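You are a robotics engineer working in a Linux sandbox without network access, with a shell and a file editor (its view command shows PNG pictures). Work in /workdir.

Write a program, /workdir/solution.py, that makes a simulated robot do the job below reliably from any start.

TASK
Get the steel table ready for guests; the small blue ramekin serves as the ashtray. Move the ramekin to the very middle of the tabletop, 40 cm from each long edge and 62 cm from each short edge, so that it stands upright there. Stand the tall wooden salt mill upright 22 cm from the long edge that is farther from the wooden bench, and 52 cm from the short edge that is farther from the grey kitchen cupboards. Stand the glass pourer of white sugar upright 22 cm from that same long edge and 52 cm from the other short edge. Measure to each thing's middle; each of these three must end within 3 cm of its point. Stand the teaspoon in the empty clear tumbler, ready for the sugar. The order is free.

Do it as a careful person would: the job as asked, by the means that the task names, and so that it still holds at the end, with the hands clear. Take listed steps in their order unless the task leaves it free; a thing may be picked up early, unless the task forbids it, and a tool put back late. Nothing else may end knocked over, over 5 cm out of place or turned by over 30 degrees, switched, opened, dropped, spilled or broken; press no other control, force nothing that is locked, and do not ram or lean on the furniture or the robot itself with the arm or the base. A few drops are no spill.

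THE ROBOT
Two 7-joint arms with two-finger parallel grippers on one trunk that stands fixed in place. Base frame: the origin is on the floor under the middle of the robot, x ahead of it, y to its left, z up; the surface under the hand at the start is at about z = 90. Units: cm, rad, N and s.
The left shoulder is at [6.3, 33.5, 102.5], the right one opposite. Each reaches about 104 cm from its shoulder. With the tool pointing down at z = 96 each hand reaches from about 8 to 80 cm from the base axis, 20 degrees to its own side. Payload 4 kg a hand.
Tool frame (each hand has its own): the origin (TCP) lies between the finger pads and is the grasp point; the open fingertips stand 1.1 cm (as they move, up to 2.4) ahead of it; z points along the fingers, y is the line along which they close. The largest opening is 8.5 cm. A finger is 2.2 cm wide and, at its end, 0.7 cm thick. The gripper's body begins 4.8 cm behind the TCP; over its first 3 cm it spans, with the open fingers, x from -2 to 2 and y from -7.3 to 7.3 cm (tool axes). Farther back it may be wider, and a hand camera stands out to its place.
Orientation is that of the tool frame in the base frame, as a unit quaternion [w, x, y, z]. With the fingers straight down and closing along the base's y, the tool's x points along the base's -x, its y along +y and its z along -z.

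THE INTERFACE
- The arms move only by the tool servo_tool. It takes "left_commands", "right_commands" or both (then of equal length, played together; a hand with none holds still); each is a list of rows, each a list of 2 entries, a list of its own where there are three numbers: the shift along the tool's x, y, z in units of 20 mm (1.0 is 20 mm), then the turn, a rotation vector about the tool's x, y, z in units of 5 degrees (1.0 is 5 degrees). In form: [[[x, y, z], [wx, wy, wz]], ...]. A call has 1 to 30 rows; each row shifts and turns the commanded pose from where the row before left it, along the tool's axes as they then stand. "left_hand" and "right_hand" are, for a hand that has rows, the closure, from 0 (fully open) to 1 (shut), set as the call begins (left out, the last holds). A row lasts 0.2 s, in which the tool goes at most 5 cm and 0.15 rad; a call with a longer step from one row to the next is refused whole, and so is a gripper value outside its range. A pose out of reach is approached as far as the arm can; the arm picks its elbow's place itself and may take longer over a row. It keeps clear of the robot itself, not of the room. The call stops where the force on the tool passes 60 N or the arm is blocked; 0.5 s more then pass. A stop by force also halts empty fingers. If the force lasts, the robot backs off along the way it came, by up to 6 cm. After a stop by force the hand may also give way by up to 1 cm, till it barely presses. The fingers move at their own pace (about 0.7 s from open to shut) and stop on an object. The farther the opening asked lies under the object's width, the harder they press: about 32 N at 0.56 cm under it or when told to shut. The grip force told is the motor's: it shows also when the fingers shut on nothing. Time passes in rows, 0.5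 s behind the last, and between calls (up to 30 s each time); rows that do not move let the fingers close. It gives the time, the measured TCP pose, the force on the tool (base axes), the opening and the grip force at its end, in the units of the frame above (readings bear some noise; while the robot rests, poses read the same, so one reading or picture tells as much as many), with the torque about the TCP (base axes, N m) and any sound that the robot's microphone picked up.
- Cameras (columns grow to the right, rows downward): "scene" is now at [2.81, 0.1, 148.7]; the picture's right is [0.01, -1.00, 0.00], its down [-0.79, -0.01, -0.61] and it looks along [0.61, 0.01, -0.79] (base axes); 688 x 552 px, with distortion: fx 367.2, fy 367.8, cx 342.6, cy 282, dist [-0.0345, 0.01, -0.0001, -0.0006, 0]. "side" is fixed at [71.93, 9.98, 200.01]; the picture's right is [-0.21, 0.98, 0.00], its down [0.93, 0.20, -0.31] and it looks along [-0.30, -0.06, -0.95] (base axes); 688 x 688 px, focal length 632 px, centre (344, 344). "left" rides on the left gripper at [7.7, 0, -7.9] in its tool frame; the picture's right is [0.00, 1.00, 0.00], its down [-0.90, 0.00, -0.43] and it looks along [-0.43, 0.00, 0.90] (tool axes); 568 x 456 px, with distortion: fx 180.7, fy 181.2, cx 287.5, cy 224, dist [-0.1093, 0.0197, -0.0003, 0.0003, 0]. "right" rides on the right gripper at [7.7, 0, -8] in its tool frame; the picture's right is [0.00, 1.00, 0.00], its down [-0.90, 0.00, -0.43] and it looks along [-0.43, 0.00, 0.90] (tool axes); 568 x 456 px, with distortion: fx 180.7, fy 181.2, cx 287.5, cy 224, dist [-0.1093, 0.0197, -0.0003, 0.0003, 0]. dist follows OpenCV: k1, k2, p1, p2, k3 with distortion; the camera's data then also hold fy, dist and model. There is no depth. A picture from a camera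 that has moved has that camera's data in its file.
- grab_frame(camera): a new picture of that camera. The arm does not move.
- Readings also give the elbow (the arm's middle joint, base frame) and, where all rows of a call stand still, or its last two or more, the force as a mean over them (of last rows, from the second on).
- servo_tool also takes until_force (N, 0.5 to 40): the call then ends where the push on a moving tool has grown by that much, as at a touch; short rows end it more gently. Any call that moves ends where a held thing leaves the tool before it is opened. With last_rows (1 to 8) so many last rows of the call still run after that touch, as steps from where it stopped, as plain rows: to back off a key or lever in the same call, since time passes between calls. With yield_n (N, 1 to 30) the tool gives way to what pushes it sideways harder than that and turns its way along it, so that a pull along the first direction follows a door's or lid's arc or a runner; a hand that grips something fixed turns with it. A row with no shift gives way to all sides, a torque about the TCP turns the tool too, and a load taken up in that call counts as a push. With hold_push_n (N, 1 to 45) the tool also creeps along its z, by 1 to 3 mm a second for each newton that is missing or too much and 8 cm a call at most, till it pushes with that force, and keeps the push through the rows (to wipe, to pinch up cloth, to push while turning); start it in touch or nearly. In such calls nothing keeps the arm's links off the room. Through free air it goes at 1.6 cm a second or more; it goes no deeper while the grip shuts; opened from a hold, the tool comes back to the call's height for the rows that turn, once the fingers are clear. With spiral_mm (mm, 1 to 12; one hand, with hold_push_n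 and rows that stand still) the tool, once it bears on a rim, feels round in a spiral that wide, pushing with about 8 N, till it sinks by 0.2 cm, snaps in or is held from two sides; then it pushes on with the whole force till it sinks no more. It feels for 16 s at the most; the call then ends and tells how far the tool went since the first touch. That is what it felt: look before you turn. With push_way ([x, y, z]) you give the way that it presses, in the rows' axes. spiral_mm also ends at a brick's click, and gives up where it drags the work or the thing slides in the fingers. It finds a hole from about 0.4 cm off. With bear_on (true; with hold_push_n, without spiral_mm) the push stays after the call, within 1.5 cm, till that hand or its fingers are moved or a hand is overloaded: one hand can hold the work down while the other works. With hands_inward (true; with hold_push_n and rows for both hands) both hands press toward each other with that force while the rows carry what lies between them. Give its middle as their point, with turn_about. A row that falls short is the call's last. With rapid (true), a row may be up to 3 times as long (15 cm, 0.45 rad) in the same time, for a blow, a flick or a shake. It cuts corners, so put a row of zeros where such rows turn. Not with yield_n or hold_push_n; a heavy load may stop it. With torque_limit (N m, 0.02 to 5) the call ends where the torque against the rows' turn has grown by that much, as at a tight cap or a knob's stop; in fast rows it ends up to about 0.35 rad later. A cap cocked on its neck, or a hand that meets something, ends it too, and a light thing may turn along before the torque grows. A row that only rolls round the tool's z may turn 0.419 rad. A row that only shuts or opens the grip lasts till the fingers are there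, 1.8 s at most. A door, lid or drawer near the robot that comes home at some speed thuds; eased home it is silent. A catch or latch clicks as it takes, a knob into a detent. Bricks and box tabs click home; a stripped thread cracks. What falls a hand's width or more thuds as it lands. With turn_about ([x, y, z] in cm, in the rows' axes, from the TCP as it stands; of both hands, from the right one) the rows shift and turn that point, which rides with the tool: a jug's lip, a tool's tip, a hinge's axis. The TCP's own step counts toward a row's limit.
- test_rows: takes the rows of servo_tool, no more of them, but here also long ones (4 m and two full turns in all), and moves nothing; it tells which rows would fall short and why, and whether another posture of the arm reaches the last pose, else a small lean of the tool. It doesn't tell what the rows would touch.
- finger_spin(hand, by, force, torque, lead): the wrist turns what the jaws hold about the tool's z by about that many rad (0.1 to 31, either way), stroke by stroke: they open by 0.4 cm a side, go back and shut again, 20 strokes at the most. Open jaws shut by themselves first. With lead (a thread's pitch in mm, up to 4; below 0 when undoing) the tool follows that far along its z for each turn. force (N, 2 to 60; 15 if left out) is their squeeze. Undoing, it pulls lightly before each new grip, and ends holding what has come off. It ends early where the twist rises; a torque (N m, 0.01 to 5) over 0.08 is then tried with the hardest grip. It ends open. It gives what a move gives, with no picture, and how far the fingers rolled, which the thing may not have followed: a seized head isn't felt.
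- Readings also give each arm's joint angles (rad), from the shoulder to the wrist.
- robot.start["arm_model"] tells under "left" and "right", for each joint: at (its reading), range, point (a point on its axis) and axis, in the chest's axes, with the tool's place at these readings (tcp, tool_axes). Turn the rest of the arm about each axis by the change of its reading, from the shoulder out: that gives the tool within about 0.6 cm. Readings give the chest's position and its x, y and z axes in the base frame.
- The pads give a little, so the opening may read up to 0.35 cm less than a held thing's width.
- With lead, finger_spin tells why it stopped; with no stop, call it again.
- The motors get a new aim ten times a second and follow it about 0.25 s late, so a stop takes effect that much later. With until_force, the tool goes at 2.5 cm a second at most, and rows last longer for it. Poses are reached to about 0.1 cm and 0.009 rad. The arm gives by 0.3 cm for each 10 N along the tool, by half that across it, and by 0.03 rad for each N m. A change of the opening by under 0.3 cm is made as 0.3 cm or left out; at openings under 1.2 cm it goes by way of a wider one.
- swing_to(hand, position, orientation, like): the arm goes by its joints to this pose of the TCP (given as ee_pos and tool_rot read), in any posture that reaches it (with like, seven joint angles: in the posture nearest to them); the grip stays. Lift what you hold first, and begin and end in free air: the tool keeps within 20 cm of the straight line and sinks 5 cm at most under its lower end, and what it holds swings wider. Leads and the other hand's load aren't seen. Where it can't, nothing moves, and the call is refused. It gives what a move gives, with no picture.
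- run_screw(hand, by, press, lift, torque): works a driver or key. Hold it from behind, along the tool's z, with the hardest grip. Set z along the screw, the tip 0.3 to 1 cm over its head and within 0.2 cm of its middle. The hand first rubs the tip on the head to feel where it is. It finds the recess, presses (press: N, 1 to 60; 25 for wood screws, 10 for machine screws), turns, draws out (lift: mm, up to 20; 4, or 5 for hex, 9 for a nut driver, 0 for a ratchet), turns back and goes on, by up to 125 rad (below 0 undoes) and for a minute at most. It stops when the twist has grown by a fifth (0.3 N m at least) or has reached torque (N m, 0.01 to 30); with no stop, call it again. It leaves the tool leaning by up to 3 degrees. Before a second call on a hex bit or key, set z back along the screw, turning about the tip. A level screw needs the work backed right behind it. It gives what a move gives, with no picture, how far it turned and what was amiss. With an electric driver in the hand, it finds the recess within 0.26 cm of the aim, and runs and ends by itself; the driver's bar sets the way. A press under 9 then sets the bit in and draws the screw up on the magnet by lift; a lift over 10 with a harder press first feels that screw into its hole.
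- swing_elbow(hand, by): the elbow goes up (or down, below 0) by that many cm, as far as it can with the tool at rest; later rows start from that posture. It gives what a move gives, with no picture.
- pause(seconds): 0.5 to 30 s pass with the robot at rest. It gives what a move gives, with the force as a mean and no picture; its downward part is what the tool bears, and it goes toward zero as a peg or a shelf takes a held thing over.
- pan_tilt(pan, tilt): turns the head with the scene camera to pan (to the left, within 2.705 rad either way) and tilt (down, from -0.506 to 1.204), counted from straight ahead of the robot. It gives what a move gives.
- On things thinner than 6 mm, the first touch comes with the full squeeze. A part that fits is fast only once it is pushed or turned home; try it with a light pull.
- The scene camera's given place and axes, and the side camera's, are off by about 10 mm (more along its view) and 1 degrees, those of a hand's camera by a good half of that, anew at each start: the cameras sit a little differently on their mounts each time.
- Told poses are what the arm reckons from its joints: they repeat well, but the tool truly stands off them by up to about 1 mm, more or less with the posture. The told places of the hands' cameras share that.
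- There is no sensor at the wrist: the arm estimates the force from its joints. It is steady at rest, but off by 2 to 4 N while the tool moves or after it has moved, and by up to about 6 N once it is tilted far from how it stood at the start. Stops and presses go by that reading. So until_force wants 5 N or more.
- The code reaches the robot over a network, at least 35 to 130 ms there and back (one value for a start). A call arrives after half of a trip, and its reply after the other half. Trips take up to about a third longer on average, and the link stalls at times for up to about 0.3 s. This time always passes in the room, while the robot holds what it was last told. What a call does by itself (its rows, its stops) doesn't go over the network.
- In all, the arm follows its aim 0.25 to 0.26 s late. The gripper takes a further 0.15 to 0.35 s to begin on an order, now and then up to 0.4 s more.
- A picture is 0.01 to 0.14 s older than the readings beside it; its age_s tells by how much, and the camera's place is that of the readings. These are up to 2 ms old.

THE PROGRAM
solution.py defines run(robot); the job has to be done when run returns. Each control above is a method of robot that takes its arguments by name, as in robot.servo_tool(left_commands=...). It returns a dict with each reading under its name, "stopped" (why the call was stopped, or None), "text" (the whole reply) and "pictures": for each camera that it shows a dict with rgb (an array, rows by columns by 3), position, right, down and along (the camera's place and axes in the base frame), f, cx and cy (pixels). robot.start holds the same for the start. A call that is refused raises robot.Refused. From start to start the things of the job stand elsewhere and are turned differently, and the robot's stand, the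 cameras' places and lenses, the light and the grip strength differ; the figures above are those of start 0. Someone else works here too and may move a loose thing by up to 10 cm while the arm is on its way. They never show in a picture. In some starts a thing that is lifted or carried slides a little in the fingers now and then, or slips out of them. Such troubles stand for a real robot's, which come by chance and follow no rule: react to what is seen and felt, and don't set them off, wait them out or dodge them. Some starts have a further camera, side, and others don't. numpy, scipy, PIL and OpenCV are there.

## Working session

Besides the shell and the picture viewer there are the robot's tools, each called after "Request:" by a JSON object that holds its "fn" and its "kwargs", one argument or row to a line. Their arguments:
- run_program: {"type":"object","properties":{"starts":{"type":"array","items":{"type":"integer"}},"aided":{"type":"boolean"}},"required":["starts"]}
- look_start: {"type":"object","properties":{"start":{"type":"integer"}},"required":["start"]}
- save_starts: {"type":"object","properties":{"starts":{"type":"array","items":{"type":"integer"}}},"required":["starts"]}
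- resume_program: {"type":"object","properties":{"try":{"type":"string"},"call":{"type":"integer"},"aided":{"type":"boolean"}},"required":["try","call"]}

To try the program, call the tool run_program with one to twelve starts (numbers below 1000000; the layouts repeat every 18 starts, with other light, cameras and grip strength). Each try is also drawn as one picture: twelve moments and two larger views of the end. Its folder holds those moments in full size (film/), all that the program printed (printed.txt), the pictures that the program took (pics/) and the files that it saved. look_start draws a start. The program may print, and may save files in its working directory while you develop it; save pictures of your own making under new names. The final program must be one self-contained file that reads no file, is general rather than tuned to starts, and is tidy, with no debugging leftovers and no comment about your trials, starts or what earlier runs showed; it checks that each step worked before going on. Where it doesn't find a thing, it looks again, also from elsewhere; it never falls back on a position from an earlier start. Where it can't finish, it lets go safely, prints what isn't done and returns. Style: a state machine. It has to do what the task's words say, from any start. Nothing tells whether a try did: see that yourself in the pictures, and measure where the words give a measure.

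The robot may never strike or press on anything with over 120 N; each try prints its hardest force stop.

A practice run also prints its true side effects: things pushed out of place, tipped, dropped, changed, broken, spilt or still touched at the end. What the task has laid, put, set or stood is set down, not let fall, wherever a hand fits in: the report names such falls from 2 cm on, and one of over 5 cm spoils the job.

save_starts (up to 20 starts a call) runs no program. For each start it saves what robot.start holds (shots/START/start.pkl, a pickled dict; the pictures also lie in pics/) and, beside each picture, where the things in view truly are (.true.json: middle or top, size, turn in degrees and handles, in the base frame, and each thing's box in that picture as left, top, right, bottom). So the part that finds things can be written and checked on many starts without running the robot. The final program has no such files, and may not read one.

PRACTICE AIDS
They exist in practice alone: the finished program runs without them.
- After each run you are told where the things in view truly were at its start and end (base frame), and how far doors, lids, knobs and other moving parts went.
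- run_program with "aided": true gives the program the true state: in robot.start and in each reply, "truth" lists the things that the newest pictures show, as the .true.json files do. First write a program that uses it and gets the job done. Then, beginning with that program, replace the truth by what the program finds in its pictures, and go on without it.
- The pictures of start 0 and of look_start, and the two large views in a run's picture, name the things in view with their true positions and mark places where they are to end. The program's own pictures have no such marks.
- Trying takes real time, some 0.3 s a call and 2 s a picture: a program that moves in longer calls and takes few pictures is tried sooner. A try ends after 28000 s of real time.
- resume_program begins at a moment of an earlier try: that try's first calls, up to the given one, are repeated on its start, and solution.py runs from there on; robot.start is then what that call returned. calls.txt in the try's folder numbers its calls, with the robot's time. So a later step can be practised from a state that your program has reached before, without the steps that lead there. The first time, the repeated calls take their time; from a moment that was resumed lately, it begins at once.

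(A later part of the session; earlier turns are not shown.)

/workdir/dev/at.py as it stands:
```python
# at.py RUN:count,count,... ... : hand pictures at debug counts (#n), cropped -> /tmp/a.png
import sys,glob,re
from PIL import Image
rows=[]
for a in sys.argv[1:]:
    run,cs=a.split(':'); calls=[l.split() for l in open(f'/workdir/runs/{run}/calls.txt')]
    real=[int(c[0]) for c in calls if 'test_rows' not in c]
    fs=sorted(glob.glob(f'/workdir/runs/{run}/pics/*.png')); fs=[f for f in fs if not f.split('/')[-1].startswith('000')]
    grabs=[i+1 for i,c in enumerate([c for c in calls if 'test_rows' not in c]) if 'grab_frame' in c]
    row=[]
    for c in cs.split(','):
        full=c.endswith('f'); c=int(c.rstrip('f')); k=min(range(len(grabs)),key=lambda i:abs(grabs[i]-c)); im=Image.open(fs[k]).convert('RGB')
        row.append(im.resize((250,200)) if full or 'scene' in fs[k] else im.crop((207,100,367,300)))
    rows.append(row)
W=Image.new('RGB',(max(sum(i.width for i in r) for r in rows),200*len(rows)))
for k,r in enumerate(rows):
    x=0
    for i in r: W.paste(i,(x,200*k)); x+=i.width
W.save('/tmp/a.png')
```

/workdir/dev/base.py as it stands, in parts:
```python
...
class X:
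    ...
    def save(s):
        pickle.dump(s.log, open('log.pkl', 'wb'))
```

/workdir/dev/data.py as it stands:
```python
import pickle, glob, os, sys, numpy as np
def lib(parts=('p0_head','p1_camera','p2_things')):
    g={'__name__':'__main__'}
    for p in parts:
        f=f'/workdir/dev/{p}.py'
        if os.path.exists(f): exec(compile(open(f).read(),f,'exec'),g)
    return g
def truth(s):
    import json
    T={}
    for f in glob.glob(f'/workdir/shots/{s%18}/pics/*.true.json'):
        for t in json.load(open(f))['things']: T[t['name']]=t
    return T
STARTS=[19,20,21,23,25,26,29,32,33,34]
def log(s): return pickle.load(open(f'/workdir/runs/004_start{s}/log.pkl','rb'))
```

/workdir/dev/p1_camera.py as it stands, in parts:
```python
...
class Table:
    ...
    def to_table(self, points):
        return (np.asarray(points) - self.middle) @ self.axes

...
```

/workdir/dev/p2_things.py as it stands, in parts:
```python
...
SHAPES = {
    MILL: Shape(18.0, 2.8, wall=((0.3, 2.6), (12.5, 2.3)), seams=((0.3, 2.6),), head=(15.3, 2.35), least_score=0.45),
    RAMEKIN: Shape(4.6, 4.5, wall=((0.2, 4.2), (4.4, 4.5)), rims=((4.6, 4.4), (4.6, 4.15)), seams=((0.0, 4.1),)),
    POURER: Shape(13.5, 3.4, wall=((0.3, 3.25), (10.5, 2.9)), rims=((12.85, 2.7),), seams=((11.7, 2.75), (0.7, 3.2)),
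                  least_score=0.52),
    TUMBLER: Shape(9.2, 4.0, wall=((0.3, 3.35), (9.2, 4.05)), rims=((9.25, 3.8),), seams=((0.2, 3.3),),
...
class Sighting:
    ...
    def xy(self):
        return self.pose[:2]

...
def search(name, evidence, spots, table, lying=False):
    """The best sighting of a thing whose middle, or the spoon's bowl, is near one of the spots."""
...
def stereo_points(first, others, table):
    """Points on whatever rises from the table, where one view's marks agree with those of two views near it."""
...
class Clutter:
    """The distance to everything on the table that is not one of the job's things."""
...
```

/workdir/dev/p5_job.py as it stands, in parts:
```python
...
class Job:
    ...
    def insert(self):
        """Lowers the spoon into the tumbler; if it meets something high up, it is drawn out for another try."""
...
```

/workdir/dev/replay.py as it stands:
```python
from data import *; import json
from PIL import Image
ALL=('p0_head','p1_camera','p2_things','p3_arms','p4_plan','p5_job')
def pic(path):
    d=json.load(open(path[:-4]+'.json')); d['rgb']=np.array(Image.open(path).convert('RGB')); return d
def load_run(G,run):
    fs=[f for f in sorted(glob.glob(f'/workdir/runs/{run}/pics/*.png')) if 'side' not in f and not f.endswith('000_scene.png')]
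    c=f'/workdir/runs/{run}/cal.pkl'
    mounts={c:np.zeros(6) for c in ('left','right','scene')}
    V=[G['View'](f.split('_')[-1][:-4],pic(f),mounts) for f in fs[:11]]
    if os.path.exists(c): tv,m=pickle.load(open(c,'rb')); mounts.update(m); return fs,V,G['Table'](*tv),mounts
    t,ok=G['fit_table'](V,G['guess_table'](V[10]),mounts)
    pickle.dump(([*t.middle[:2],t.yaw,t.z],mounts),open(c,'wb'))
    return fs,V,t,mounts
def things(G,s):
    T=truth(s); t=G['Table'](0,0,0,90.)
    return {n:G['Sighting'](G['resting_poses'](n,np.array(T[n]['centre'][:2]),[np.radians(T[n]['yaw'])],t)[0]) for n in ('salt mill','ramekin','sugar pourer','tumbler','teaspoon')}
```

Request:
{"fn": "run_program", "kwargs": {
  "starts": [48,49,50,51,52,53,54,55,56,57,58,59]
}}

```text
start 48: the program ran to its end; ended at 471 s after 276 calls; force stops 0; side effects: none; picture: runs/009_start48/film.png
truly, at the start (base frame, cm): ramekin middle [37.2, 30.6, 92.3], turned -165.0 degrees; steel table top [70.0, 0.0, 90.0], turned -90.0 degrees; salt mill middle [43.8, -4.2, 99.0], turned 101.0 degrees; sugar pourer middle [48.7, 20.9, 96.7], turned -92.0 degrees; teaspoon middle [35.6, 8.8, 90.7], turned 166.0 degrees; tumbler middle [46.9, -41.9, 94.6], turned 167.0 degrees; basil sprig middle [61.2, 36.3, 99.7], turned -111.0 degrees; basil sprig middle [57.0, 42.6, 98.9], turned -85.0 degrees; basil sprig middle [60.3, 45.4, 99.9], turned -103.0 degrees; basil sprig middle [67.7, 39.4, 98.6], turned -92.0 degrees
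truly, at the end (base frame, cm): ramekin middle [70.6, 0.8, 92.3], turned -147.0 degrees; steel table top [70.0, 0.0, 90.0], turned -90.0 degrees; salt mill middle [52.2, 10.3, 99.0], turned 101.0 degrees; sugar pourer middle [52.0, -9.6, 96.7], turned -88.0 degrees; teaspoon middle [47.6, -43.2, 96.6], turned 121.0 degrees; tumbler middle [46.9, -41.9, 94.6], turned 167.0 degrees; basil sprig middle [60.3, 45.4, 99.9], turned -103.0 degrees; basil sprig middle [57.0, 42.6, 98.9], turned -85.0 degrees
truly, parts that move: kitchen scale tare button slides from 0 (shut) to 2 (open) mm: -0 at the start, -0 to -0 on the way, -0 at the end
The teaspoon slipped out of the fingers.
The teaspoon slipped out of the fingers.
The table is ready.

start 49: the program ran to its end; ended at 579 s after 417 calls; force stops 0; side effects: none; picture: runs/009_start49/film.png
truly, at the start (base frame, cm): ramekin middle [39.8, 18.1, 92.3], turned -142.0 degrees; steel table top [70.0, 5.0, 90.0], turned -90.0 degrees; salt mill middle [37.2, -24.2, 99.0], turned 6.0 degrees; sugar pourer middle [33.1, 34.5, 96.7], turned -172.0 degrees; teaspoon middle [37.1, 1.9, 90.7], turned 47.0 degrees; tumbler middle [47.6, -48.0, 94.6], turned 36.0 degrees; basil sprig middle [61.2, 41.3, 99.7], turned -111.0 degrees; basil sprig middle [57.0, 47.6, 98.9], turned -85.0 degrees
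truly, at the end (base frame, cm): ramekin middle [39.3, 25.9, 92.3], turned -108.0 degrees; steel table top [70.0, 5.0, 90.0], turned -90.0 degrees; salt mill middle [51.9, 14.9, 99.0], turned 6.0 degrees; sugar pourer middle [51.9, -4.6, 96.7], turned -171.0 degrees; teaspoon middle [46.8, -49.1, 96.7], turned 74.0 degrees; tumbler middle [47.6, -48.0, 94.6], turned 36.0 degrees; basil sprig middle [57.0, 47.6, 98.9], turned -85.0 degrees; basil sprig middle [60.3, 50.4, 99.9], turned -103.0 degrees
truly, parts that move: kitchen scale tare button slides from 0 (shut) to 2 (open) mm: -0 at the start, -0 to -0 on the way, -0 at the end
Not done: ramekin

start 50: the program ran to its end; ended at 772 s after 352 calls; force stops 0; side effects: none; picture: runs/009_start50/film.png
truly, at the start (base frame, cm): ramekin middle [36.3, 25.9, 92.3], turned 140.0 degrees; steel table top [70.0, 0.0, 90.0], turned -90.0 degrees; salt mill middle [51.9, -9.3, 99.0], turned 29.0 degrees; sugar pourer middle [53.0, 22.0, 96.7], turned -105.0 degrees; teaspoon middle [37.2, 8.3, 90.7], turned -142.0 degrees; tumbler middle [52.5, -48.8, 94.6], turned -93.0 degrees; basil sprig middle [61.2, 36.3, 99.7], turned -111.0 degrees; basil sprig middle [57.0, 42.6, 98.9], turned -85.0 degrees; basil sprig middle [60.3, 45.4, 99.9], turned -103.0 degrees
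truly, at the end (base frame, cm): ramekin middle [70.3, 0.8, 92.3], turned 130.0 degrees; steel table top [70.0, 0.0, 90.0], turned -90.0 degrees; salt mill middle [52.0, 10.5, 99.0], turned 29.0 degrees; sugar pourer middle [52.1, -9.7, 96.7], turned -75.0 degrees; teaspoon middle [37.2, 8.3, 90.7], turned -142.0 degrees; tumbler middle [52.5, -48.8, 94.6], turned -93.0 degrees; basil sprig middle [60.3, 45.4, 99.9], turned -103.0 degrees; basil sprig middle [57.0, 42.6, 98.9], turned -85.0 degrees
truly, parts that move: kitchen scale tare button slides from 0 (shut) to 2 (open) mm: -0 at the start, -0 to -0 on the way, -0 at the end
Not done: teaspoon

start 51: the program ran to its end; ended at 368 s after 246 calls; force stops 0; side effects: none; picture: runs/009_start51/film.png
truly, at the start (base frame, cm): ramekin middle [40.5, 31.6, 92.3], turned -50.0 degrees; steel table top [75.0, -5.0, 90.0], turned -90.0 degrees; salt mill middle [43.8, -38.1, 99.0], turned 22.0 degrees; sugar pourer middle [55.6, 16.0, 96.7], turned 29.0 degrees; teaspoon middle [44.7, 10.4, 90.7], turned 82.0 degrees; tumbler middle [55.9, -37.7, 94.6], turned 47.0 degrees; basil sprig middle [66.2, 31.3, 99.7], turned -111.0 degrees; basil sprig middle [62.0, 37.6, 98.9], turned -85.0 degrees
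truly, at the end (base frame, cm): ramekin middle [75.5, -4.4, 92.3], turned -42.0 degrees; steel table top [75.0, -5.0, 90.0], turned -90.0 degrees; salt mill middle [57.4, 4.8, 99.0], turned 26.0 degrees; sugar pourer middle [57.1, -15.0, 96.7], turned 29.0 degrees; teaspoon middle [56.1, -39.0, 96.7], turned 93.0 degrees; tumbler middle [55.9, -37.7, 94.6], turned 48.0 degrees
truly, parts that move: kitchen scale tare button slides from 0 (shut) to 2 (open) mm: -0 at the start, -0 to -0 on the way, -0 at the end
The teaspoon slipped out of the fingers.
The table is ready.

start 52: the program ran to its end; ended at 236 s after 167 calls; force stops 0; side effects: none; picture: runs/009_start52/film.png
truly, at the start (base frame, cm): ramekin middle [54.3, 10.6, 92.3], turned 179.0 degrees; steel table top [70.0, 0.0, 90.0], turned -90.0 degrees; salt mill middle [35.5, -33.9, 99.0], turned 177.0 degrees; sugar pourer middle [40.0, 37.3, 96.7], turned -24.0 degrees; teaspoon middle [45.1, -1.2, 90.7], turned 166.0 degrees; tumbler middle [45.8, -32.4, 94.6], turned -156.0 degrees; basil sprig middle [61.2, 36.3, 99.7], turned -111.0 degrees; basil sprig middle [57.0, 42.6, 98.9], turned -85.0 degrees; basil sprig middle [60.3, 45.4, 99.9], turned -103.0 degrees; basil sprig middle [67.7, 39.4, 98.6], turned -92.0 degrees
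truly, at the end (base frame, cm): ramekin middle [70.6, 0.8, 92.3], turned -172.0 degrees; steel table top [70.0, 0.0, 90.0], turned -90.0 degrees; salt mill middle [52.4, 10.3, 99.0], turned 177.0 degrees; sugar pourer middle [52.3, -9.7, 96.7], turned -24.0 degrees; teaspoon middle [47.0, -33.4, 96.7], turned 133.0 degrees; tumbler middle [46.1, -32.4, 94.6], turned -152.0 degrees; basil sprig middle [60.3, 45.4, 99.9], turned -103.0 degrees; basil sprig middle [57.0, 42.6, 98.9], turned -85.0 degrees
truly, parts that move: kitchen scale tare button slides from 0 (shut) to 2 (open) mm: -0 at the start, -0 to -0 on the way, -0 at the end
The table is ready.

start 53: the program ran to its end; ended at 304 s after 191 calls; force stops 0; side effects: none; picture: runs/009_start53/film.png
truly, at the start (base frame, cm): ramekin middle [42.6, 27.3, 92.3], turned 112.0 degrees; steel table top [75.0, 0.0, 90.0], turned -90.0 degrees; salt mill middle [57.9, -11.3, 99.0], turned -9.0 degrees; sugar pourer middle [59.7, 19.1, 96.7], turned -156.0 degrees; teaspoon middle [44.6, 12.9, 90.7], turned -54.0 degrees; tumbler middle [60.4, -49.3, 94.6], turned -2.0 degrees; basil sprig middle [66.2, 36.3, 99.7], turned -111.0 degrees; basil sprig middle [62.0, 42.6, 98.9], turned -85.0 degrees
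truly, at the end (base frame, cm): ramekin middle [75.6, 0.4, 92.3], turned 119.0 degrees; steel table top [75.0, 0.0, 90.0], turned -90.0 degrees; salt mill middle [57.2, 10.2, 99.0], turned -8.0 degrees; sugar pourer middle [57.1, -9.9, 96.7], turned -155.0 degrees; teaspoon middle [61.0, -48.2, 96.8], turned -121.0 degrees; tumbler middle [60.4, -49.3, 94.6], turned -2.0 degrees
truly, parts that move: kitchen scale tare button slides from 0 (shut) to 2 (open) mm: -0 at the start, -0 to -0 on the way, -0 at the end
The table is ready.

start 54: the program ran to its end; ended at 240 s after 161 calls; force stops 0; side effects: none; picture: runs/009_start54/film.png
truly, at the start (base frame, cm): ramekin middle [52.1, 0.4, 92.3], turned -163.0 degrees; steel table top [70.0, 0.0, 90.0], turned -90.0 degrees; salt mill middle [54.5, -23.0, 99.0], turned -91.0 degrees; sugar pourer middle [38.0, 43.1, 96.7], turned -113.0 degrees; teaspoon middle [39.3, 6.2, 90.7], turned -51.0 degrees; tumbler middle [33.9, -33.3, 94.6], turned 171.0 degrees; basil sprig middle [61.2, 36.3, 99.7], turned -111.0 degrees; basil sprig middle [57.0, 42.6, 98.9], turned -85.0 degrees
truly, at the end (base frame, cm): ramekin middle [70.4, 0.8, 92.3], turned -158.0 degrees; steel table top [70.0, 0.0, 90.0], turned -90.0 degrees; salt mill middle [52.5, 10.5, 99.0], turned -91.0 degrees; sugar pourer middle [52.2, -9.7, 96.7], turned -112.0 degrees; teaspoon middle [34.1, -32.0, 96.8], turned -87.0 degrees; tumbler middle [33.9, -33.3, 94.6], turned 171.0 degrees; basil sprig middle [60.3, 45.4, 99.9], turned -103.0 degrees; basil sprig middle [57.0, 42.6, 98.9], turned -85.0 degrees
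truly, parts that move: kitchen scale tare button slides from 0 (shut) to 2 (open) mm: -0 at the start, -0 to -0 on the way, -0 at the end
The table is ready.

start 55: the program ran to its end; ended at 631 s after 455 calls; force stops 0; side effects: none; picture: runs/009_start55/film.png
truly, at the start (base frame, cm): ramekin middle [47.9, 13.3, 92.3], turned 89.0 degrees; steel table top [65.0, 5.0, 90.0], turned -90.0 degrees; salt mill middle [46.3, -9.6, 99.0], turned -44.0 degrees; sugar pourer middle [45.5, 25.0, 96.7], turned 80.0 degrees; teaspoon middle [32.6, 9.7, 90.7], turned 161.0 degrees; tumbler middle [47.9, -30.3, 94.6], turned 23.0 degrees; basil sprig middle [56.2, 41.3, 99.7], turned -111.0 degrees; basil sprig middle [52.0, 47.6, 98.9], turned -85.0 degrees; dough ball middle [70.0, -13.0, 91.7]; basil sprig middle [62.7, 44.4, 98.6], turned -92.0 degrees; basil sprig middle [55.3, 50.4, 99.9], turned -103.0 degrees
truly, at the end (base frame, cm): ramekin middle [31.6, -9.7, 92.3], turned 114.0 degrees; steel table top [65.0, 5.0, 90.0], turned -90.0 degrees; salt mill middle [47.2, 15.1, 99.0], turned -43.0 degrees; sugar pourer middle [47.1, -5.0, 96.7], turned 61.0 degrees; teaspoon middle [48.9, -31.1, 96.7], turned 140.0 degrees; tumbler middle [47.9, -30.3, 94.6], turned 23.0 degrees; basil sprig middle [55.3, 50.4, 99.9], turned -103.0 degrees; basil sprig middle [52.0, 47.6, 98.9], turned -85.0 degrees; basil sprig middle [56.2, 41.3, 99.7], turned -111.0 degrees; basil sprig middle [62.3, 49.3, 99.5], turned -92.0 degrees
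truly, parts that move: kitchen scale tare button slides from 0 (shut) to 2 (open) mm: -0 at the start, -0 to -0 on the way, -0 at the end
Not done: ramekin

start 56: the program ran to its end; ended at 689 s after 373 calls; force stops 0; side effects: none; picture: runs/009_start56/film.png
truly, at the start (base frame, cm): ramekin middle [58.6, 5.8, 92.3], turned -49.0 degrees; steel table top [75.0, 0.0, 90.0], turned -90.0 degrees; salt mill middle [58.6, -14.0, 99.0], turned -2.0 degrees; sugar pourer middle [51.3, 36.8, 96.7], turned 175.0 degrees; teaspoon middle [39.8, 7.1, 90.7], turned 112.0 degrees; tumbler middle [51.5, -52.7, 94.6], turned -80.0 degrees; basil sprig middle [66.2, 36.3, 99.7], turned -111.0 degrees; basil sprig middle [62.0, 42.6, 98.9], turned -85.0 degrees
truly, at the end (base frame, cm): ramekin middle [75.5, 0.7, 92.3], turned -43.0 degrees; steel table top [75.0, 0.0, 90.0], turned -90.0 degrees; salt mill middle [57.6, 9.9, 99.0], turned -2.0 degrees; sugar pourer middle [57.0, -9.6, 96.7], turned 171.0 degrees; teaspoon middle [51.8, -54.0, 96.8], turned 87.0 degrees; tumbler middle [51.5, -52.7, 94.6], turned -80.0 degrees
truly, parts that move: kitchen scale tare button slides from 0 (shut) to 2 (open) mm: -0 at the start, -0 to -0 on the way, -0 at the end
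The teaspoon slipped out of the fingers.
Not done: teaspoon

start 57: the program ran to its end; ended at 259 s after 190 calls; force stops 0; side effects: none; picture: runs/009_start57/film.png
truly, at the start (base frame, cm): ramekin middle [58.4, 6.6, 92.3], turned -50.0 degrees; steel table top [75.0, -5.0, 90.0], turned -90.0 degrees; salt mill middle [59.2, -13.8, 99.0], turned -144.0 degrees; sugar pourer middle [40.1, 19.1, 96.7], turned 151.0 degrees; teaspoon middle [59.5, -5.5, 90.7], turned 169.0 degrees; tumbler middle [43.9, -56.1, 94.6], turned 66.0 degrees; basil sprig middle [66.2, 31.3, 99.7], turned -111.0 degrees; basil sprig middle [62.0, 37.6, 98.9], turned -85.0 degrees
truly, at the end (base frame, cm): ramekin middle [75.6, -4.4, 92.3], turned -42.0 degrees; steel table top [75.0, -5.0, 90.0], turned -90.0 degrees; salt mill middle [57.1, 5.2, 99.0], turned -145.0 degrees; sugar pourer middle [57.2, -14.9, 96.7], turned 152.0 degrees; teaspoon middle [45.1, -55.7, 96.7], turned -151.0 degrees; tumbler middle [43.9, -56.1, 94.6], turned 65.0 degrees
truly, parts that move: kitchen scale tare button slides from 0 (shut) to 2 (open) mm: -0 at the start, -0 to -0 on the way, -0 at the end
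The table is ready.

start 58: the program ran to its end; ended at 311 s after 223 calls; force stops 0; side effects: none; picture: runs/009_start58/film.png
truly, at the start (base frame, cm): ramekin middle [48.8, 21.7, 92.3], turned -112.0 degrees; steel table top [70.0, 5.0, 90.0], turned -90.0 degrees; salt mill middle [57.7, -3.0, 99.0], turned -38.0 degrees; sugar pourer middle [38.5, 36.7, 96.7], turned -75.0 degrees; teaspoon middle [41.0, 1.2, 90.7], turned -65.0 degrees; tumbler middle [55.7, -40.4, 94.6], turned 117.0 degrees; basil sprig middle [61.2, 41.3, 99.7], turned -111.0 degrees; basil sprig middle [57.0, 47.6, 98.9], turned -85.0 degrees
truly, at the end (base frame, cm): ramekin middle [70.5, 5.5, 92.3], turned 143.0 degrees; steel table top [70.0, 5.0, 90.0], turned -90.0 degrees; salt mill middle [52.2, 15.0, 99.0], turned -36.0 degrees; sugar pourer middle [52.1, -4.8, 96.7], turned -75.0 degrees; teaspoon middle [56.1, -39.2, 96.8], turned -107.0 degrees; tumbler middle [55.7, -40.4, 94.6], turned 117.0 degrees; basil sprig middle [57.0, 47.6, 98.9], turned -85.0 degrees; basil sprig middle [60.3, 50.4, 99.9], turned -103.0 degrees
truly, parts that move: kitchen scale tare button slides from 0 (shut) to 2 (open) mm: -0 at the start, -0 to -0 on the way, -0 at the end
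The table is ready.

start 59: the program ran to its end; ended at 274 s after 177 calls; force stops 0; side effects: none; picture: runs/009_start59/film.png
truly, at the start (base frame, cm): ramekin middle [44.7, 42.7, 92.3], turned 16.0 degrees; steel table top [75.0, 5.0, 90.0], turned -90.0 degrees; salt mill middle [42.6, -25.8, 99.0], turned -152.0 degrees; sugar pourer middle [59.3, 25.4, 96.7], turned 155.0 degrees; teaspoon middle [44.7, -11.7, 90.7], turned -51.0 degrees; tumbler middle [61.7, -15.5, 94.6], turned 93.0 degrees; basil sprig middle [66.2, 41.3, 99.7], turned -111.0 degrees
truly, at the end (base frame, cm): ramekin middle [75.3, 4.6, 92.3], turned 4.0 degrees; steel table top [75.0, 5.0, 90.0], turned -90.0 degrees; salt mill middle [57.2, 15.1, 99.0], turned -152.0 degrees; sugar pourer middle [57.2, -4.8, 96.7], turned 140.0 degrees; teaspoon middle [61.5, -14.2, 96.7], turned -92.0 degrees; tumbler middle [61.7, -15.5, 94.6], turned 93.0 degrees; basil sprig middle [62.0, 47.6, 98.9], turned -85.0 degrees
truly, parts that move: kitchen scale tare button slides from 0 (shut) to 2 (open) mm: -0 at the start, -0 to -0 on the way, -0 at the end
The table is ready.
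```

```bash
cd /workdir; grep -vE "State\.(CARRY|APPROACH|AIM|GRIP)| leg None| down | seen .* .* .* .* .* .* .* " runs/009_start49/log.txt | awk '/PLAN ramekin/{f=1} f' | cut -c1-190 | head -60
```

```text
 202.0 #136 PLAN ramekin left lean 20 side 1 cost 0.1 grasp [38.52 22.12 94.41  0.26  0.35] release [37.84 12.19 94.41  0.26  0.35] legs 2 top 3.5 
 210.8 #142 seen ram(39.8 18.2 s0.91) 
 214.3 #146 seen ram(39.9 18.0 s0.92) 
 219.1 #148 shut | at [38.89 21.98 94.47  0.25  0.35] F [-0.2, -0.3, 3.5] w 0.79
 219.1 #149 like None 
 220.5 #152 like 0.89 
 222.1 #155 like 0.96 
 224.6 #158 like 0.97 
 224.6 #158 State.SET_DOWN 
 229.0 #159 set [37.84 12.19 94.41  0.26  0.35] stopped in row 17 (left hand): touch;  | at [37.87 12.28 94.59  0.27  0.35] F [-0.5, -0.4, -0.1] w 0.77
 229.0 #159 State.LET_GO 
 233.6 #162 State.SURVEY 
 240.5 #166 State.CHOOSE 
 240.5 #166 PLAN ramekin left lean 20 side -1 cost 0.1 grasp [39.21  4.38 94.41  0.    0.35] release [38.91  4.03 94.41  0.    0.35] legs 1 top 3.5 
 253.5 #172 seen ram(39.4 8.5 s0.91) 
 257.1 #176 seen ram(39.5 8.5 s0.93) 
 261.9 #178 shut | at [39.48  4.27 94.46  0.    0.35] F [-1.2, 0.8, 2.4] w 0.79
 261.9 #179 like None 
 263.4 #182 like 0.93 
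 264.9 #185 like 0.97 
 264.9 #185 State.SET_DOWN 
 269.3 #186 set [38.91  4.03 94.41  0.    0.35] stopped in row 17 (left hand): touch;  | at [38.93  4.04 94.46  0.    0.35] F [-2.0, -0.5, -0.1] w 0.79
 269.3 #186 State.LET_GO 
 274.2 #189 State.SURVEY 
 281.9 #193 State.CHOOSE 
 281.9 #193 PLAN ramekin left lean 20 side 1 cost 0.1 grasp [36.24 11.07 94.41  0.79  0.35] release [35.98 29.12 94.41  0.79  0.35] legs 3 top 3.5 
 291.4 #199 seen ram(39.3 8.0 s0.90) 
 295.1 #203 seen ram(39.5 8.0 s0.91) 
 299.9 #205 shut | at [36.59 10.9  94.5   0.79  0.35] F [-0.6, -0.5, 1.9] w 0.73
 299.9 #206 like None 
 301.3 #209 like 0.85 
 303.0 #212 like 0.97 
 305.6 #215 like 0.94 
 307.9 #218 like 0.95 
 307.9 #218 State.SET_DOWN 
 312.4 #219 set [35.98 29.12 94.41  0.79  0.35] stopped in row 17 (left hand): touch;  | at [36.03 29.09 94.64  0.78  0.35] F [-0.1, 0.9, 0.7] w 0.73
 312.4 #219 State.LET_GO 
 317.2 #222 State.SURVEY 
 322.4 #225 State.CHOOSE 
 322.4 #225 PLAN ramekin left lean 20 side 1 cost 0.1 grasp [41.99 29.58 94.41 -0.79  0.35] release [41.85 29.12 94.41 -0.79  0.35] legs 1 top 3.5 
 331.6 #230 seen ram(39.1 26.5 s0.90) 
 335.3 #234 seen ram(39.2 26.4 s0.92) 
 339.9 #236 shut | at [42.11 29.35 94.43 -0.78  0.35] F [-1.5, -0.1, 1.6] w 0.79
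 339.9 #237 like None 
 341.3 #240 like 0.88 
 342.8 #243 like 0.94 
 342.8 #243 State.SET_DOWN 
 347.1 #244 set [41.85 29.12 94.41 -0.79  0.35] stopped in row 17 (left hand): touch;  | at [41.82 29.1  94.54 -0.78  0.35] F [-0.5, -0.2, -1.3] w 0.77
 347.1 #244 State.LET_GO 
 352.1 #247 State.SURVEY 
 359.0 #250 State.CHOOSE 
 359.0 #250 PLAN ramekin left lean 20 side 1 cost 0.1 grasp [35.55 28.13 94.41  1.05  0.35] release [35.32 28.26 94.41  1.05  0.35] legs 1 top 3.5 
 366.2 #255 seen ram(39.3 26.0 s0.91) 
 369.5 #259 seen ram(39.5 26.0 s0.90) 
 374.3 #261 shut | at [35.91 28.03 94.47  1.05  0.35] F [-0.5, 0.0, 1.1] w 0.77
 374.3 #262 like None 
 375.7 #265 like 0.81 
 377.2 #268 like 0.97 
 377.2 #268 State.SET_DOWN 
 381.5 #269 set [35.32 28.26 94.41  1.05  0.35] stopped in row 17 (left hand): touch;  | at [35.35 28.32 94.67  1.04  0.35] F [0.6, -0.5, -0.8] w 0.77
```

```bash
cd /workdir; for s in 48 49 50 51 52 53 54 55 56 57 58 59; do echo -n "$s: "; awk '/ PLAN /{n=substr($4,1,3)} / shut /{printf " | %s", n} / like /{if ($4!="None") printf " %s", $4}' runs/009_start$s/log.txt; echo; done; echo; cut -c1-200 runs/009_start50/log.txt | head -40
```

```text
48:  | sal 0.92 0.96 0.92 0.91 | tea 0.84 0.64 | tea 0.89 0.71 0.4 | tea 0.75 0.68 0.22 | ram 0.67 0.89 0.68 0.91 0.9 0.89 0.92 0.92 | sug 0.86 0.07 0.96 | sug 0.88 0.93 0.88 0.87 0.86 0.85
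49:  | tea 0.86 0.7 0.72 0.7 0.58 0.53 0.42 | sug 0.94 0.94 0.94 0.95 0.91 0.89 0.91 | sal 0.91 0.96 0.94 0.91 0.87 0.89 | ram 0.89 0.96 0.97 | ram 0.93 0.97 | ram 0.85 0.97 0.94 0.95 | ram 0.88 0.94 | ram 0.81 0.97 | ram 0.67 0.94 | ram 0.75 0.97 | ram 0.88 0.96 | ram 0.87 0.97 | ram 0.89 0.95
50:  | ram 0.91 0.98 0.94 0.93 0.72 0.81 | sal 0.98 0.98 0.94 0.92 | sug 0.97 0.96 0.85 0.84 0.81 0.84 0.85
51:  | tea 0.82 0.78 | tea 0.92 0.76 0.57 0.64 0.57 0.47 | sug 0.92 0.93 0.87 0.89 0.89 | ram 0.83 0.98 0.96 0.98 0.98 0.94 | sal 0.98 0.97 0.29 0.99 | sal 0.93 0.97 0.43 0.95 | sal 0.99 0.99 0.92 0.9
52:  | ram 0.93 0.96 0.95 0.92 0.96 | sal 0.94 0.95 0.93 0.91 0.92 0.92 | tea 0.74 0.64 0.75 0.75 0.73 | sug 0.93 0.95 0.91 0.87 0.86 0.87 0.87
53:  | tea 0.86 0.71 0.74 0.75 0.55 0.56 0.51 0.38 | ram 0.92 0.97 0.96 0.96 0.91 | sal 0.96 0.97 0.95 0.95 | sug 0.94 0.97 0.9 0.89 0.89 0.88 0.88
54:  | tea 0.83 0.71 0.47 0.49 0.4 | ram 0.88 0.98 0.95 0.97 | sal 0.97 0.98 0.97 0.94 0.94 | sug 0.92 0.93 0.93 0.91 0.89 0.89 0.91
55:  | tea 0.8 0.68 0.65 0.79 0.38 0.66 | ram 0.73 0.96 0.93 0.93 | sal 0.96 0.98 0.96 0.92 | sug 0.93 0.94 0.93 0.55 0.71 | sug 0.93 0.95 0.91 0.89 0.89 0.93 | ram 0.82 0.98 | ram 0.83 0.98 | ram 0.89 0.98 | ram 0.81 0.96 | ram 0.8 0.98 | ram 0.9 0.71 0.84 | ram 0.8 0.98 0.98 | ram 0.84 0.98 0.99 | ram 0.83 0.95
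56:  | tea 0.88 0.85 0.82 0.6 0.56 | tea 0.83 0.69 0.41 0.38 | ram 0.94 0.98 0.96 0.96 | sal 0.96 0.98 0.94 0.97 0.99 | sal 0.97 0.98 0.95 | sug 0.92 0.95 0.15 0.97 | sug 0.93 0.95 0.87 0.85 0.86 0.85
57:  | ram 0.89 0.97 0.97 0.93 | sal 0.06 0.98 0.91 | tea 0.83 0.73 0.66 0.83 0.8 0.78 0.77 | sal 0.96 0.96 0.95 0.94 | sug 0.94 0.95 0.92 0.91 0.9 0.91
58:  | tea 0.27 0.71 0.41 0.56 0.54 0.32 | ram 0.73 0.98 0.46 0.37 | ram 0.75 0.98 0.94 0.95 0.87 | sal 0.98 0.97 0.5 0.99 | sal 0.95 0.97 0.95 | sug 0.95 0.95 0.86 0.88 0.88 0.91 0.91
59:  | sug 0.96 0.95 0.92 0.95 0.95 | tea 0.84 0.63 0.77 0.66 0.33 | ram 0.71 0.97 0.95 0.92 0.91 0.91 | sal 0.93 0.98 0.98 0.96 0.95 0.97

   0.0 #0 State.MEASURE 
  18.5 #15 table [70.03  0.27 89.9 ] 0.0003267479572149425 True 
  18.5 #15 State.SURVEY 
  18.5 #16 seen sal(51.9 -9.4 s0.74) ram(36.2 25.9 s0.75) sug(53.1 22.1 s0.77) tum(52.5 -49.1 s0.68) tea(37.5 8.4 219/0 s0.61) 
  18.5 #16 State.CHOOSE 
  18.5 #16 PLAN teaspoon right lean 0 side -1 cost 7.4 grasp [38.82  9.52 92.35  0.69 -0.  ] release [ 52.72 -48.81  99.83   0.79   1.09] legs 6 top 19.1 
  18.5 #16 State.APPROACH 
  56.3 #17 State.APPROACH 
  59.8 #20 seen sal(51.8 -9.3 s0.77) ram(36.2 26.0 s0.84) sug(53.2 22.7 s0.47) tumNone tea(37.5 8.5 220/0 s0.57) 
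  59.8 #20 State.APPROACH 
  61.9 #21 State.AIM 
  61.9 #22 seen tea(36.8 7.8 218/0 s0.38) 
  61.9 #23 seen sal(51.9 -9.3 s0.84) ram(36.1 26.1 s0.83) sug(53.0 22.2 s0.40) tumNone 
  65.8 #26 seen teaNone 
  65.8 #26 State.LET_GO 
  70.4 #29 State.SURVEY 
  77.3 #32 seen sal(51.9 -9.4 s0.75) ram(36.2 25.9 s0.74) sug(53.2 22.1 s0.76) tum(52.5 -49.1 s0.69) tea(37.5 8.4 219/0 s0.61) 
  77.3 #32 State.LOOK_AGAIN 
  83.6 #35 seen tea(37.1 8.2 219/0 s0.52) 
  91.9 #37 State.CHOOSE 
  91.9 #37 PLAN teaspoon right lean 0 side -1 cost 7.3 grasp [38.37  9.3  92.35  0.69 -0.  ] release [ 52.72 -48.81  99.83   0.79   1.09] legs 6 top 19.1 
  91.9 #37 State.APPROACH 
 113.6 #40 seen sal(51.8 -9.5 s0.77) ram(36.2 26.2 s0.75) sug(52.6 21.6 s0.63) tum(52.8 -49.6 s0.39) tea(37.6 8.5 219/0 s0.59) 
 113.6 #40 State.APPROACH 
 115.8 #41 State.AIM 
 115.8 #42 seen tea(36.8 7.9 218/0 s0.40) 
 115.8 #43 seen sal(51.7 -9.3 s0.80) ram(36.1 26.1 s0.84) sug(53.0 22.2 s0.39) tumNone 
 119.5 #46 seen teaNone 
 119.5 #46 State.LET_GO 
 124.1 #49 State.SURVEY 
 131.0 #52 seen sal(51.9 -9.4 s0.75) ram(36.1 25.9 s0.73) sug(53.1 22.0 s0.75) tum(52.5 -49.0 s0.70) tea(37.5 8.5 219/0 s0.59) 
 131.0 #52 State.LOOK_AGAIN 
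 137.3 #55 seen tea(37.1 8.2 220/0 s0.53) 
 145.7 #57 State.CHOOSE 
 145.7 #57 PLAN teaspoon right lean 0 side -1 cost 7.3 grasp [38.44  9.31 92.35  0.7  -0.  ] release [ 52.72 -48.76  99.83   0.79   1.09] legs 6 top 19.1 
 145.7 #57 State.APPROACH 
 167.8 #60 seen sal(51.9 -9.6 s0.75) ram(36.0 26.1 s0.77) sug(52.9 21.8 s0.64) tum(52.3 -49.8 s0.36) tea(37.6 8.5 219/0 s0.58) 
 167.8 #60 State.APPROACH 
 170.0 #61 State.AIM 
 170.0 #62 seen tea(36.7 7.8 218/0 s0.36) 
```

```bash
cd /workdir; grep -E "table|PLAN|SURVEY" -A0 runs/009_start49/log.txt | cut -c1-170 | head -9; grep -A1 SURVEY runs/009_start49/log.txt | grep seen | sed -n 4p;  grep -E "table|PLAN" runs/009_start55/log.txt | cut -c1-170 | head -8; grep -A1 SURVEY runs/009_start55/log.txt | grep seen | sed -n 2,7p; grep -E " set " runs/009_start55/log.txt | sed -n 2p; grep -E "tea.*\)\s*$|PLAN tea|home|RISE| leg .*left|LOOK" runs/009_start56/log.txt | cut -c1-190 | head -40
```

```text
  18.1 #15 table [69.91  5.11 89.91] -0.002414602233045998 True 
  18.1 #15 State.SURVEY 
--
  18.1 #16 PLAN teaspoon right lean 10 side 1 cost 8.2 grasp [35.68  0.43 92.51  0.81  0.17] release [ 47.05 -48.28  99.88   1.31  -0.92] legs 6 top 19.0 
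--
  96.4 #56 State.SURVEY 
--
 107.2 #60 PLAN sugar pourer left lean 28 side 1 cost 5.1 grasp [ 33.01  34.68 100.51  -1.05   0.49] release [ 51.89  -4.84 100.51  -1.05   0.49] legs 6 top 3.5 
--
 202.0 #136 seen sal(51.5 14.8 s0.77) ram(39.6 18.1 s0.77) sug(51.6 -4.5 s0.74) tum(47.3 -48.0 s0.57) 
  18.0 #15 table [65.17  5.08 90.05] -0.0018142860757806687 True 
  18.0 #16 PLAN teaspoon left lean 10 side -1 cost 7.6 grasp [35.06  9.2  92.66 -0.33 -0.17] release [ 47.97 -30.19 100.27  -0.26   1.04] legs 5 top 19.4 
  97.0 #56 PLAN ramekin left lean 20 side -1 cost 0.1 grasp [50.41  9.97 94.55  0.52  0.35] release [35.41 -2.03 94.55  0.52  0.35] legs 3 top 3.5 
 138.8 #88 PLAN salt mill right lean 20 side 1 cost 0.2 grasp [ 46.4   -9.51 104.25   1.31   0.35] release [ 47.19  15.11 104.25   1.31   0.35] legs 3 top 3.5 
 177.9 #115 PLAN sugar pourer left lean 36 side 1 cost 14.7 grasp [ 45.98  25.37 100.65  -1.31   0.63] release [ 47.16  -4.89 100.65  -1.31   0.63] legs 7 top 7.2 
 202.7 #139 PLAN sugar pourer left lean 36 side 1 cost 0.3 grasp [ 30.28  19.18 107.83  -1.31   0.63] release [ 30.28  19.18 100.65  -1.57   0.63] legs 1 top -3.7 
 223.2 #150 PLAN sugar pourer left lean 20 side 1 cost 8.0 grasp [ 30.54  19.63 100.65   0.52   0.35] release [ 47.16  -4.89 100.65   0.52   0.35] legs 5 top 3.5 
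 266.4 #188 PLAN ramekin left lean 20 side -1 cost 0.1 grasp [30.    0.75 94.55 -1.31  0.35] release [30.17  1.06 94.55 -1.31  0.35] legs 1 top 3.5 
  97.0 #56 seen sal(46.5 -9.5 s0.69) ram(48.3 13.6 s0.81) sug(46.0 25.4 s0.64) tum(48.2 -30.4 s0.65) 
 138.8 #88 seen sal(46.4 -9.5 s0.71) ram(34.1 1.9 s0.68) sug(46.0 25.4 s0.70) tum(48.1 -30.6 s0.63) 
 177.9 #115 seen sal(47.6 15.4 s0.73) ram(34.1 1.9 s0.68) sug(46.0 25.4 s0.69) tum(48.1 -30.4 s0.64) 
 223.2 #150 seen sal(47.6 15.4 s0.74) ram(34.2 1.9 s0.66) sug(30.5 19.6 s0.75) tum(48.1 -30.4 s0.64) 
 266.4 #188 seen sal(47.6 15.4 s0.74) ram(34.0 1.8 s0.67) sug(47.1 -4.7 s0.68) tum(48.2 -30.4 s0.64) 
 307.5 #215 seen sal(47.6 15.4 s0.73) ram(34.3 1.7 s0.66) sug(47.2 -4.7 s0.68) tum(48.1 -30.4 s0.64) 
 125.9 #81 set [35.41 -2.03 94.55  0.52  0.35] stopped in row 17 (left hand): touch;  | at [35.47 -2.03 94.81  0.52  0.36] F [1.4, -1.1, -0.2] w 0.73
  20.1 #16 seen sal(58.7 -14.0 s0.80) ram(58.9 5.6 s0.70) sug(51.4 36.9 s0.70) tum(52.0 -52.9 s0.69) tea(40.4 7.3 111/0 s0.54) 
  20.1 #16 PLAN teaspoon right lean 10 side 1 cost 6.1 grasp [41.12  5.32 92.56  1.94  0.17] release [ 51.94 -52.81 100.17   1.83  -1.04] legs 7 top 19.4 
  52.7 #20 seen sal(58.7 -14.0 s0.81) ram(58.8 5.8 s0.71) sug(51.3 36.9 s0.69) tum(51.9 -52.8 s0.65) tea(40.4 7.3 111/0 s0.54) 
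  55.7 #22 seen tea(39.8 7.1 115/0 s0.60) 
  60.1 #26 seen tea(39.9 7.3 113/0 s0.54) 
  82.2 #46 leg stopped in row 9 (right hand): the held thing left the tool; the commanded pose is now the measured one | at [ 47.58 -32.91 105.88   1.87  -0.55] F [0.3, -1.6, -2.8] w 0.0
  82.2 #48 State.RISE 
  89.5 #53 home (55.3 -53.4 324/-135 s0.17) 
  98.2 #56 home (49.3 -48.4 276/-45 s0.15) 
 102.5 #58 State.LOOK_AGAIN 
 109.2 #60 seen tea(49.2 -41.8 93/0 s0.53) 
 113.7 #61 PLAN teaspoon right lean 0 side 1 cost 15.8 grasp [ 49.28 -43.48  92.41   1.62   0.  ] release [ 52.2  -53.21  99.88   1.57  -1.09] legs 3 top 19.1 
 125.3 #65 seen sal(58.8 -14.0 s0.79) ram(59.0 5.6 s0.70) sug(51.4 36.9 s0.70) tum(51.5 -52.8 s0.78) tea(48.9 -41.8 91/0 s0.44) 
 128.1 #67 seen tea(48.8 -42.2 89/0 s0.49) 
 132.0 #71 seen tea(49.2 -42.2 93/0 s0.51) 
 161.3 #92 home (58.6 -64.5 96/-45 s0.14) 
 172.0 #96 home (63.9 -62.1 18/-135 s0.15) 
 176.5 #98 State.LOOK_AGAIN 
 185.7 #101 State.LOOK_AGAIN 
 192.4 #103 State.LOOK_AGAIN 
 198.4 #105 State.LOOK_AGAIN 
 207.6 #108 State.LOOK_AGAIN 
 211.1 #110 State.LOOK_AGAIN 
 214.8 #112 State.LOOK_AGAIN 
 226.2 #115 State.LOOK_AGAIN 
 281.9 #151 State.LOOK_AGAIN 
 291.3 #154 State.LOOK_AGAIN 
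 298.1 #156 State.LOOK_AGAIN 
 304.3 #158 State.LOOK_AGAIN 
 313.4 #161 State.LOOK_AGAIN 
 317.0 #163 State.LOOK_AGAIN 
 320.8 #165 State.LOOK_AGAIN 
 332.3 #168 State.LOOK_AGAIN 
 381.8 #201 State.LOOK_AGAIN 
 390.8 #204 State.LOOK_AGAIN 
 397.5 #206 State.LOOK_AGAIN 
 403.2 #208 State.LOOK_AGAIN 
 412.0 #211 State.LOOK_AGAIN 
 415.5 #213 State.LOOK_AGAIN 
 419.2 #215 State.LOOK_AGAIN 
```

```bash
cd /workdir/dev; cat > /tmp/t6.py <<'EOF'
import sys; sys.path.insert(0,'/workdir/dev')
from replay import *
G=lib(ALL); G['debug']=lambda *a:None; globals().update(G)
ims=[]
for s in (49,55,50,59):
    fs,V,t,m=load_run(G,f'009_start{s}')
    cloud=np.concatenate([stereo_points(V[k],[V[k+2],V[k+4]],t) for k in (4,5)]); T=things(G,s)
    c=Clutter(cloud,T,t); h=c.heights[::-1,::-1]
    im=cv2.applyColorMap(np.clip(h*10,0,255).astype(np.uint8),cv2.COLORMAP_JET); im[h==0]=255
    im=cv2.resize(im,None,fx=4,fy=4,interpolation=cv2.INTER_NEAREST)
    def px(p): q=t.to_table([*p[:2],90]); return int((77.5-q[1])*4),int((55.5-q[0])*4)
    for n,x in T.items(): cv2.circle(im,px(x.pose),int(4*SHAPES[n].radius),(0,0,0),1)
    cv2.circle(im,px(t.middle),18,(255,0,255),1); ims.append(im)
cv2.imwrite('/tmp/b.png',np.vstack([np.hstack(ims[:2]),np.hstack(ims[2:])]))
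EOF
python3 /tmp/t6.py; python3 at.py 009_start50:22f,26f,35f,22,26
```

```text
(no output)
```

View /tmp/b.png

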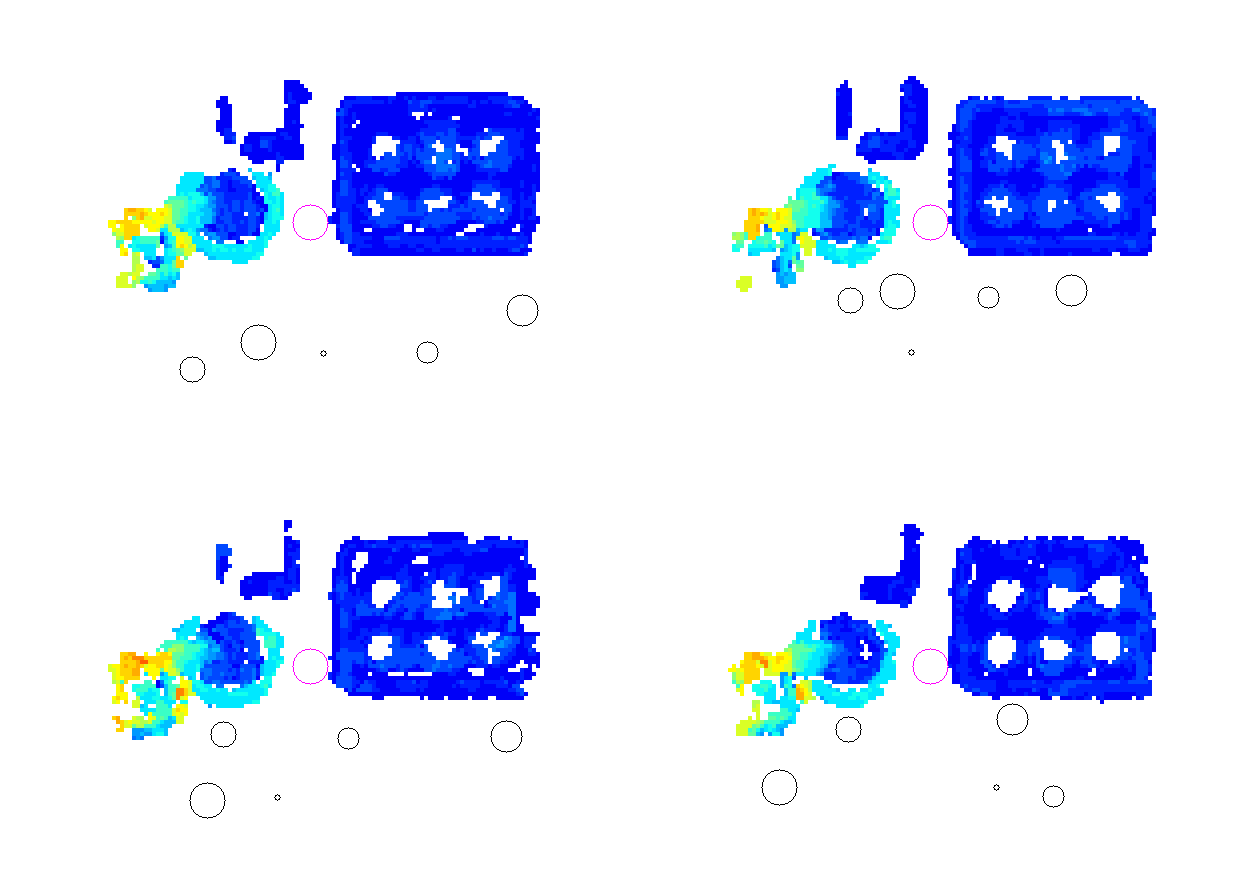

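View /tmp/a.png

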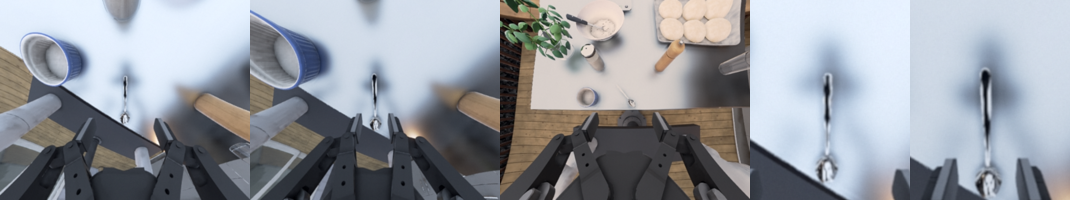

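```bash
cd /workdir/dev; cat > t_false.py <<'EOF'
# lists logged sightings that are far from any true place (start or end) of that thing
from replay import *; import re
G=lib(ALL)
for run in sys.argv[1:]:
    s=int(run.split('start')[1]); T=things(G,s); out=[]
    for l in open(f'/workdir/runs/{run}/log.txt'):
        if ' seen ' in l:
            m=re.search(r'tum\((\S+) (\S+) s(\S+)\)',l)
            if m and np.hypot(float(m[1])-T['tumbler'].xy[0],float(m[2])-T['tumbler'].xy[1])>1.3: out.append(l.split()[1]+m[0])
    print(s,*out)
EOF
python3 t_false.py 009_start{48..59}; python3 at.py 009_start56:92f,96f,53f,56f; python3 - <<'EOF'
from PIL import Image
import glob
a=Image.open('/tmp/a.png'); fs=sorted(glob.glob('/workdir/runs/009_start49/pics/*scene.png'))
b=Image.open(fs[1]).convert('RGB').crop((260,130,460,280)).resize((600,450),Image.BICUBIC)
W=Image.new('RGB',(1500,750)); W.paste(a.resize((1500,300)),(0,0)); W.paste(b,(0,300)); W.save('/tmp/a.png')
EOF
```

```text
48
49
50
51
52
53
54
55
56 #92tum(59.9 -61.9 s0.56)
57
58
59
```

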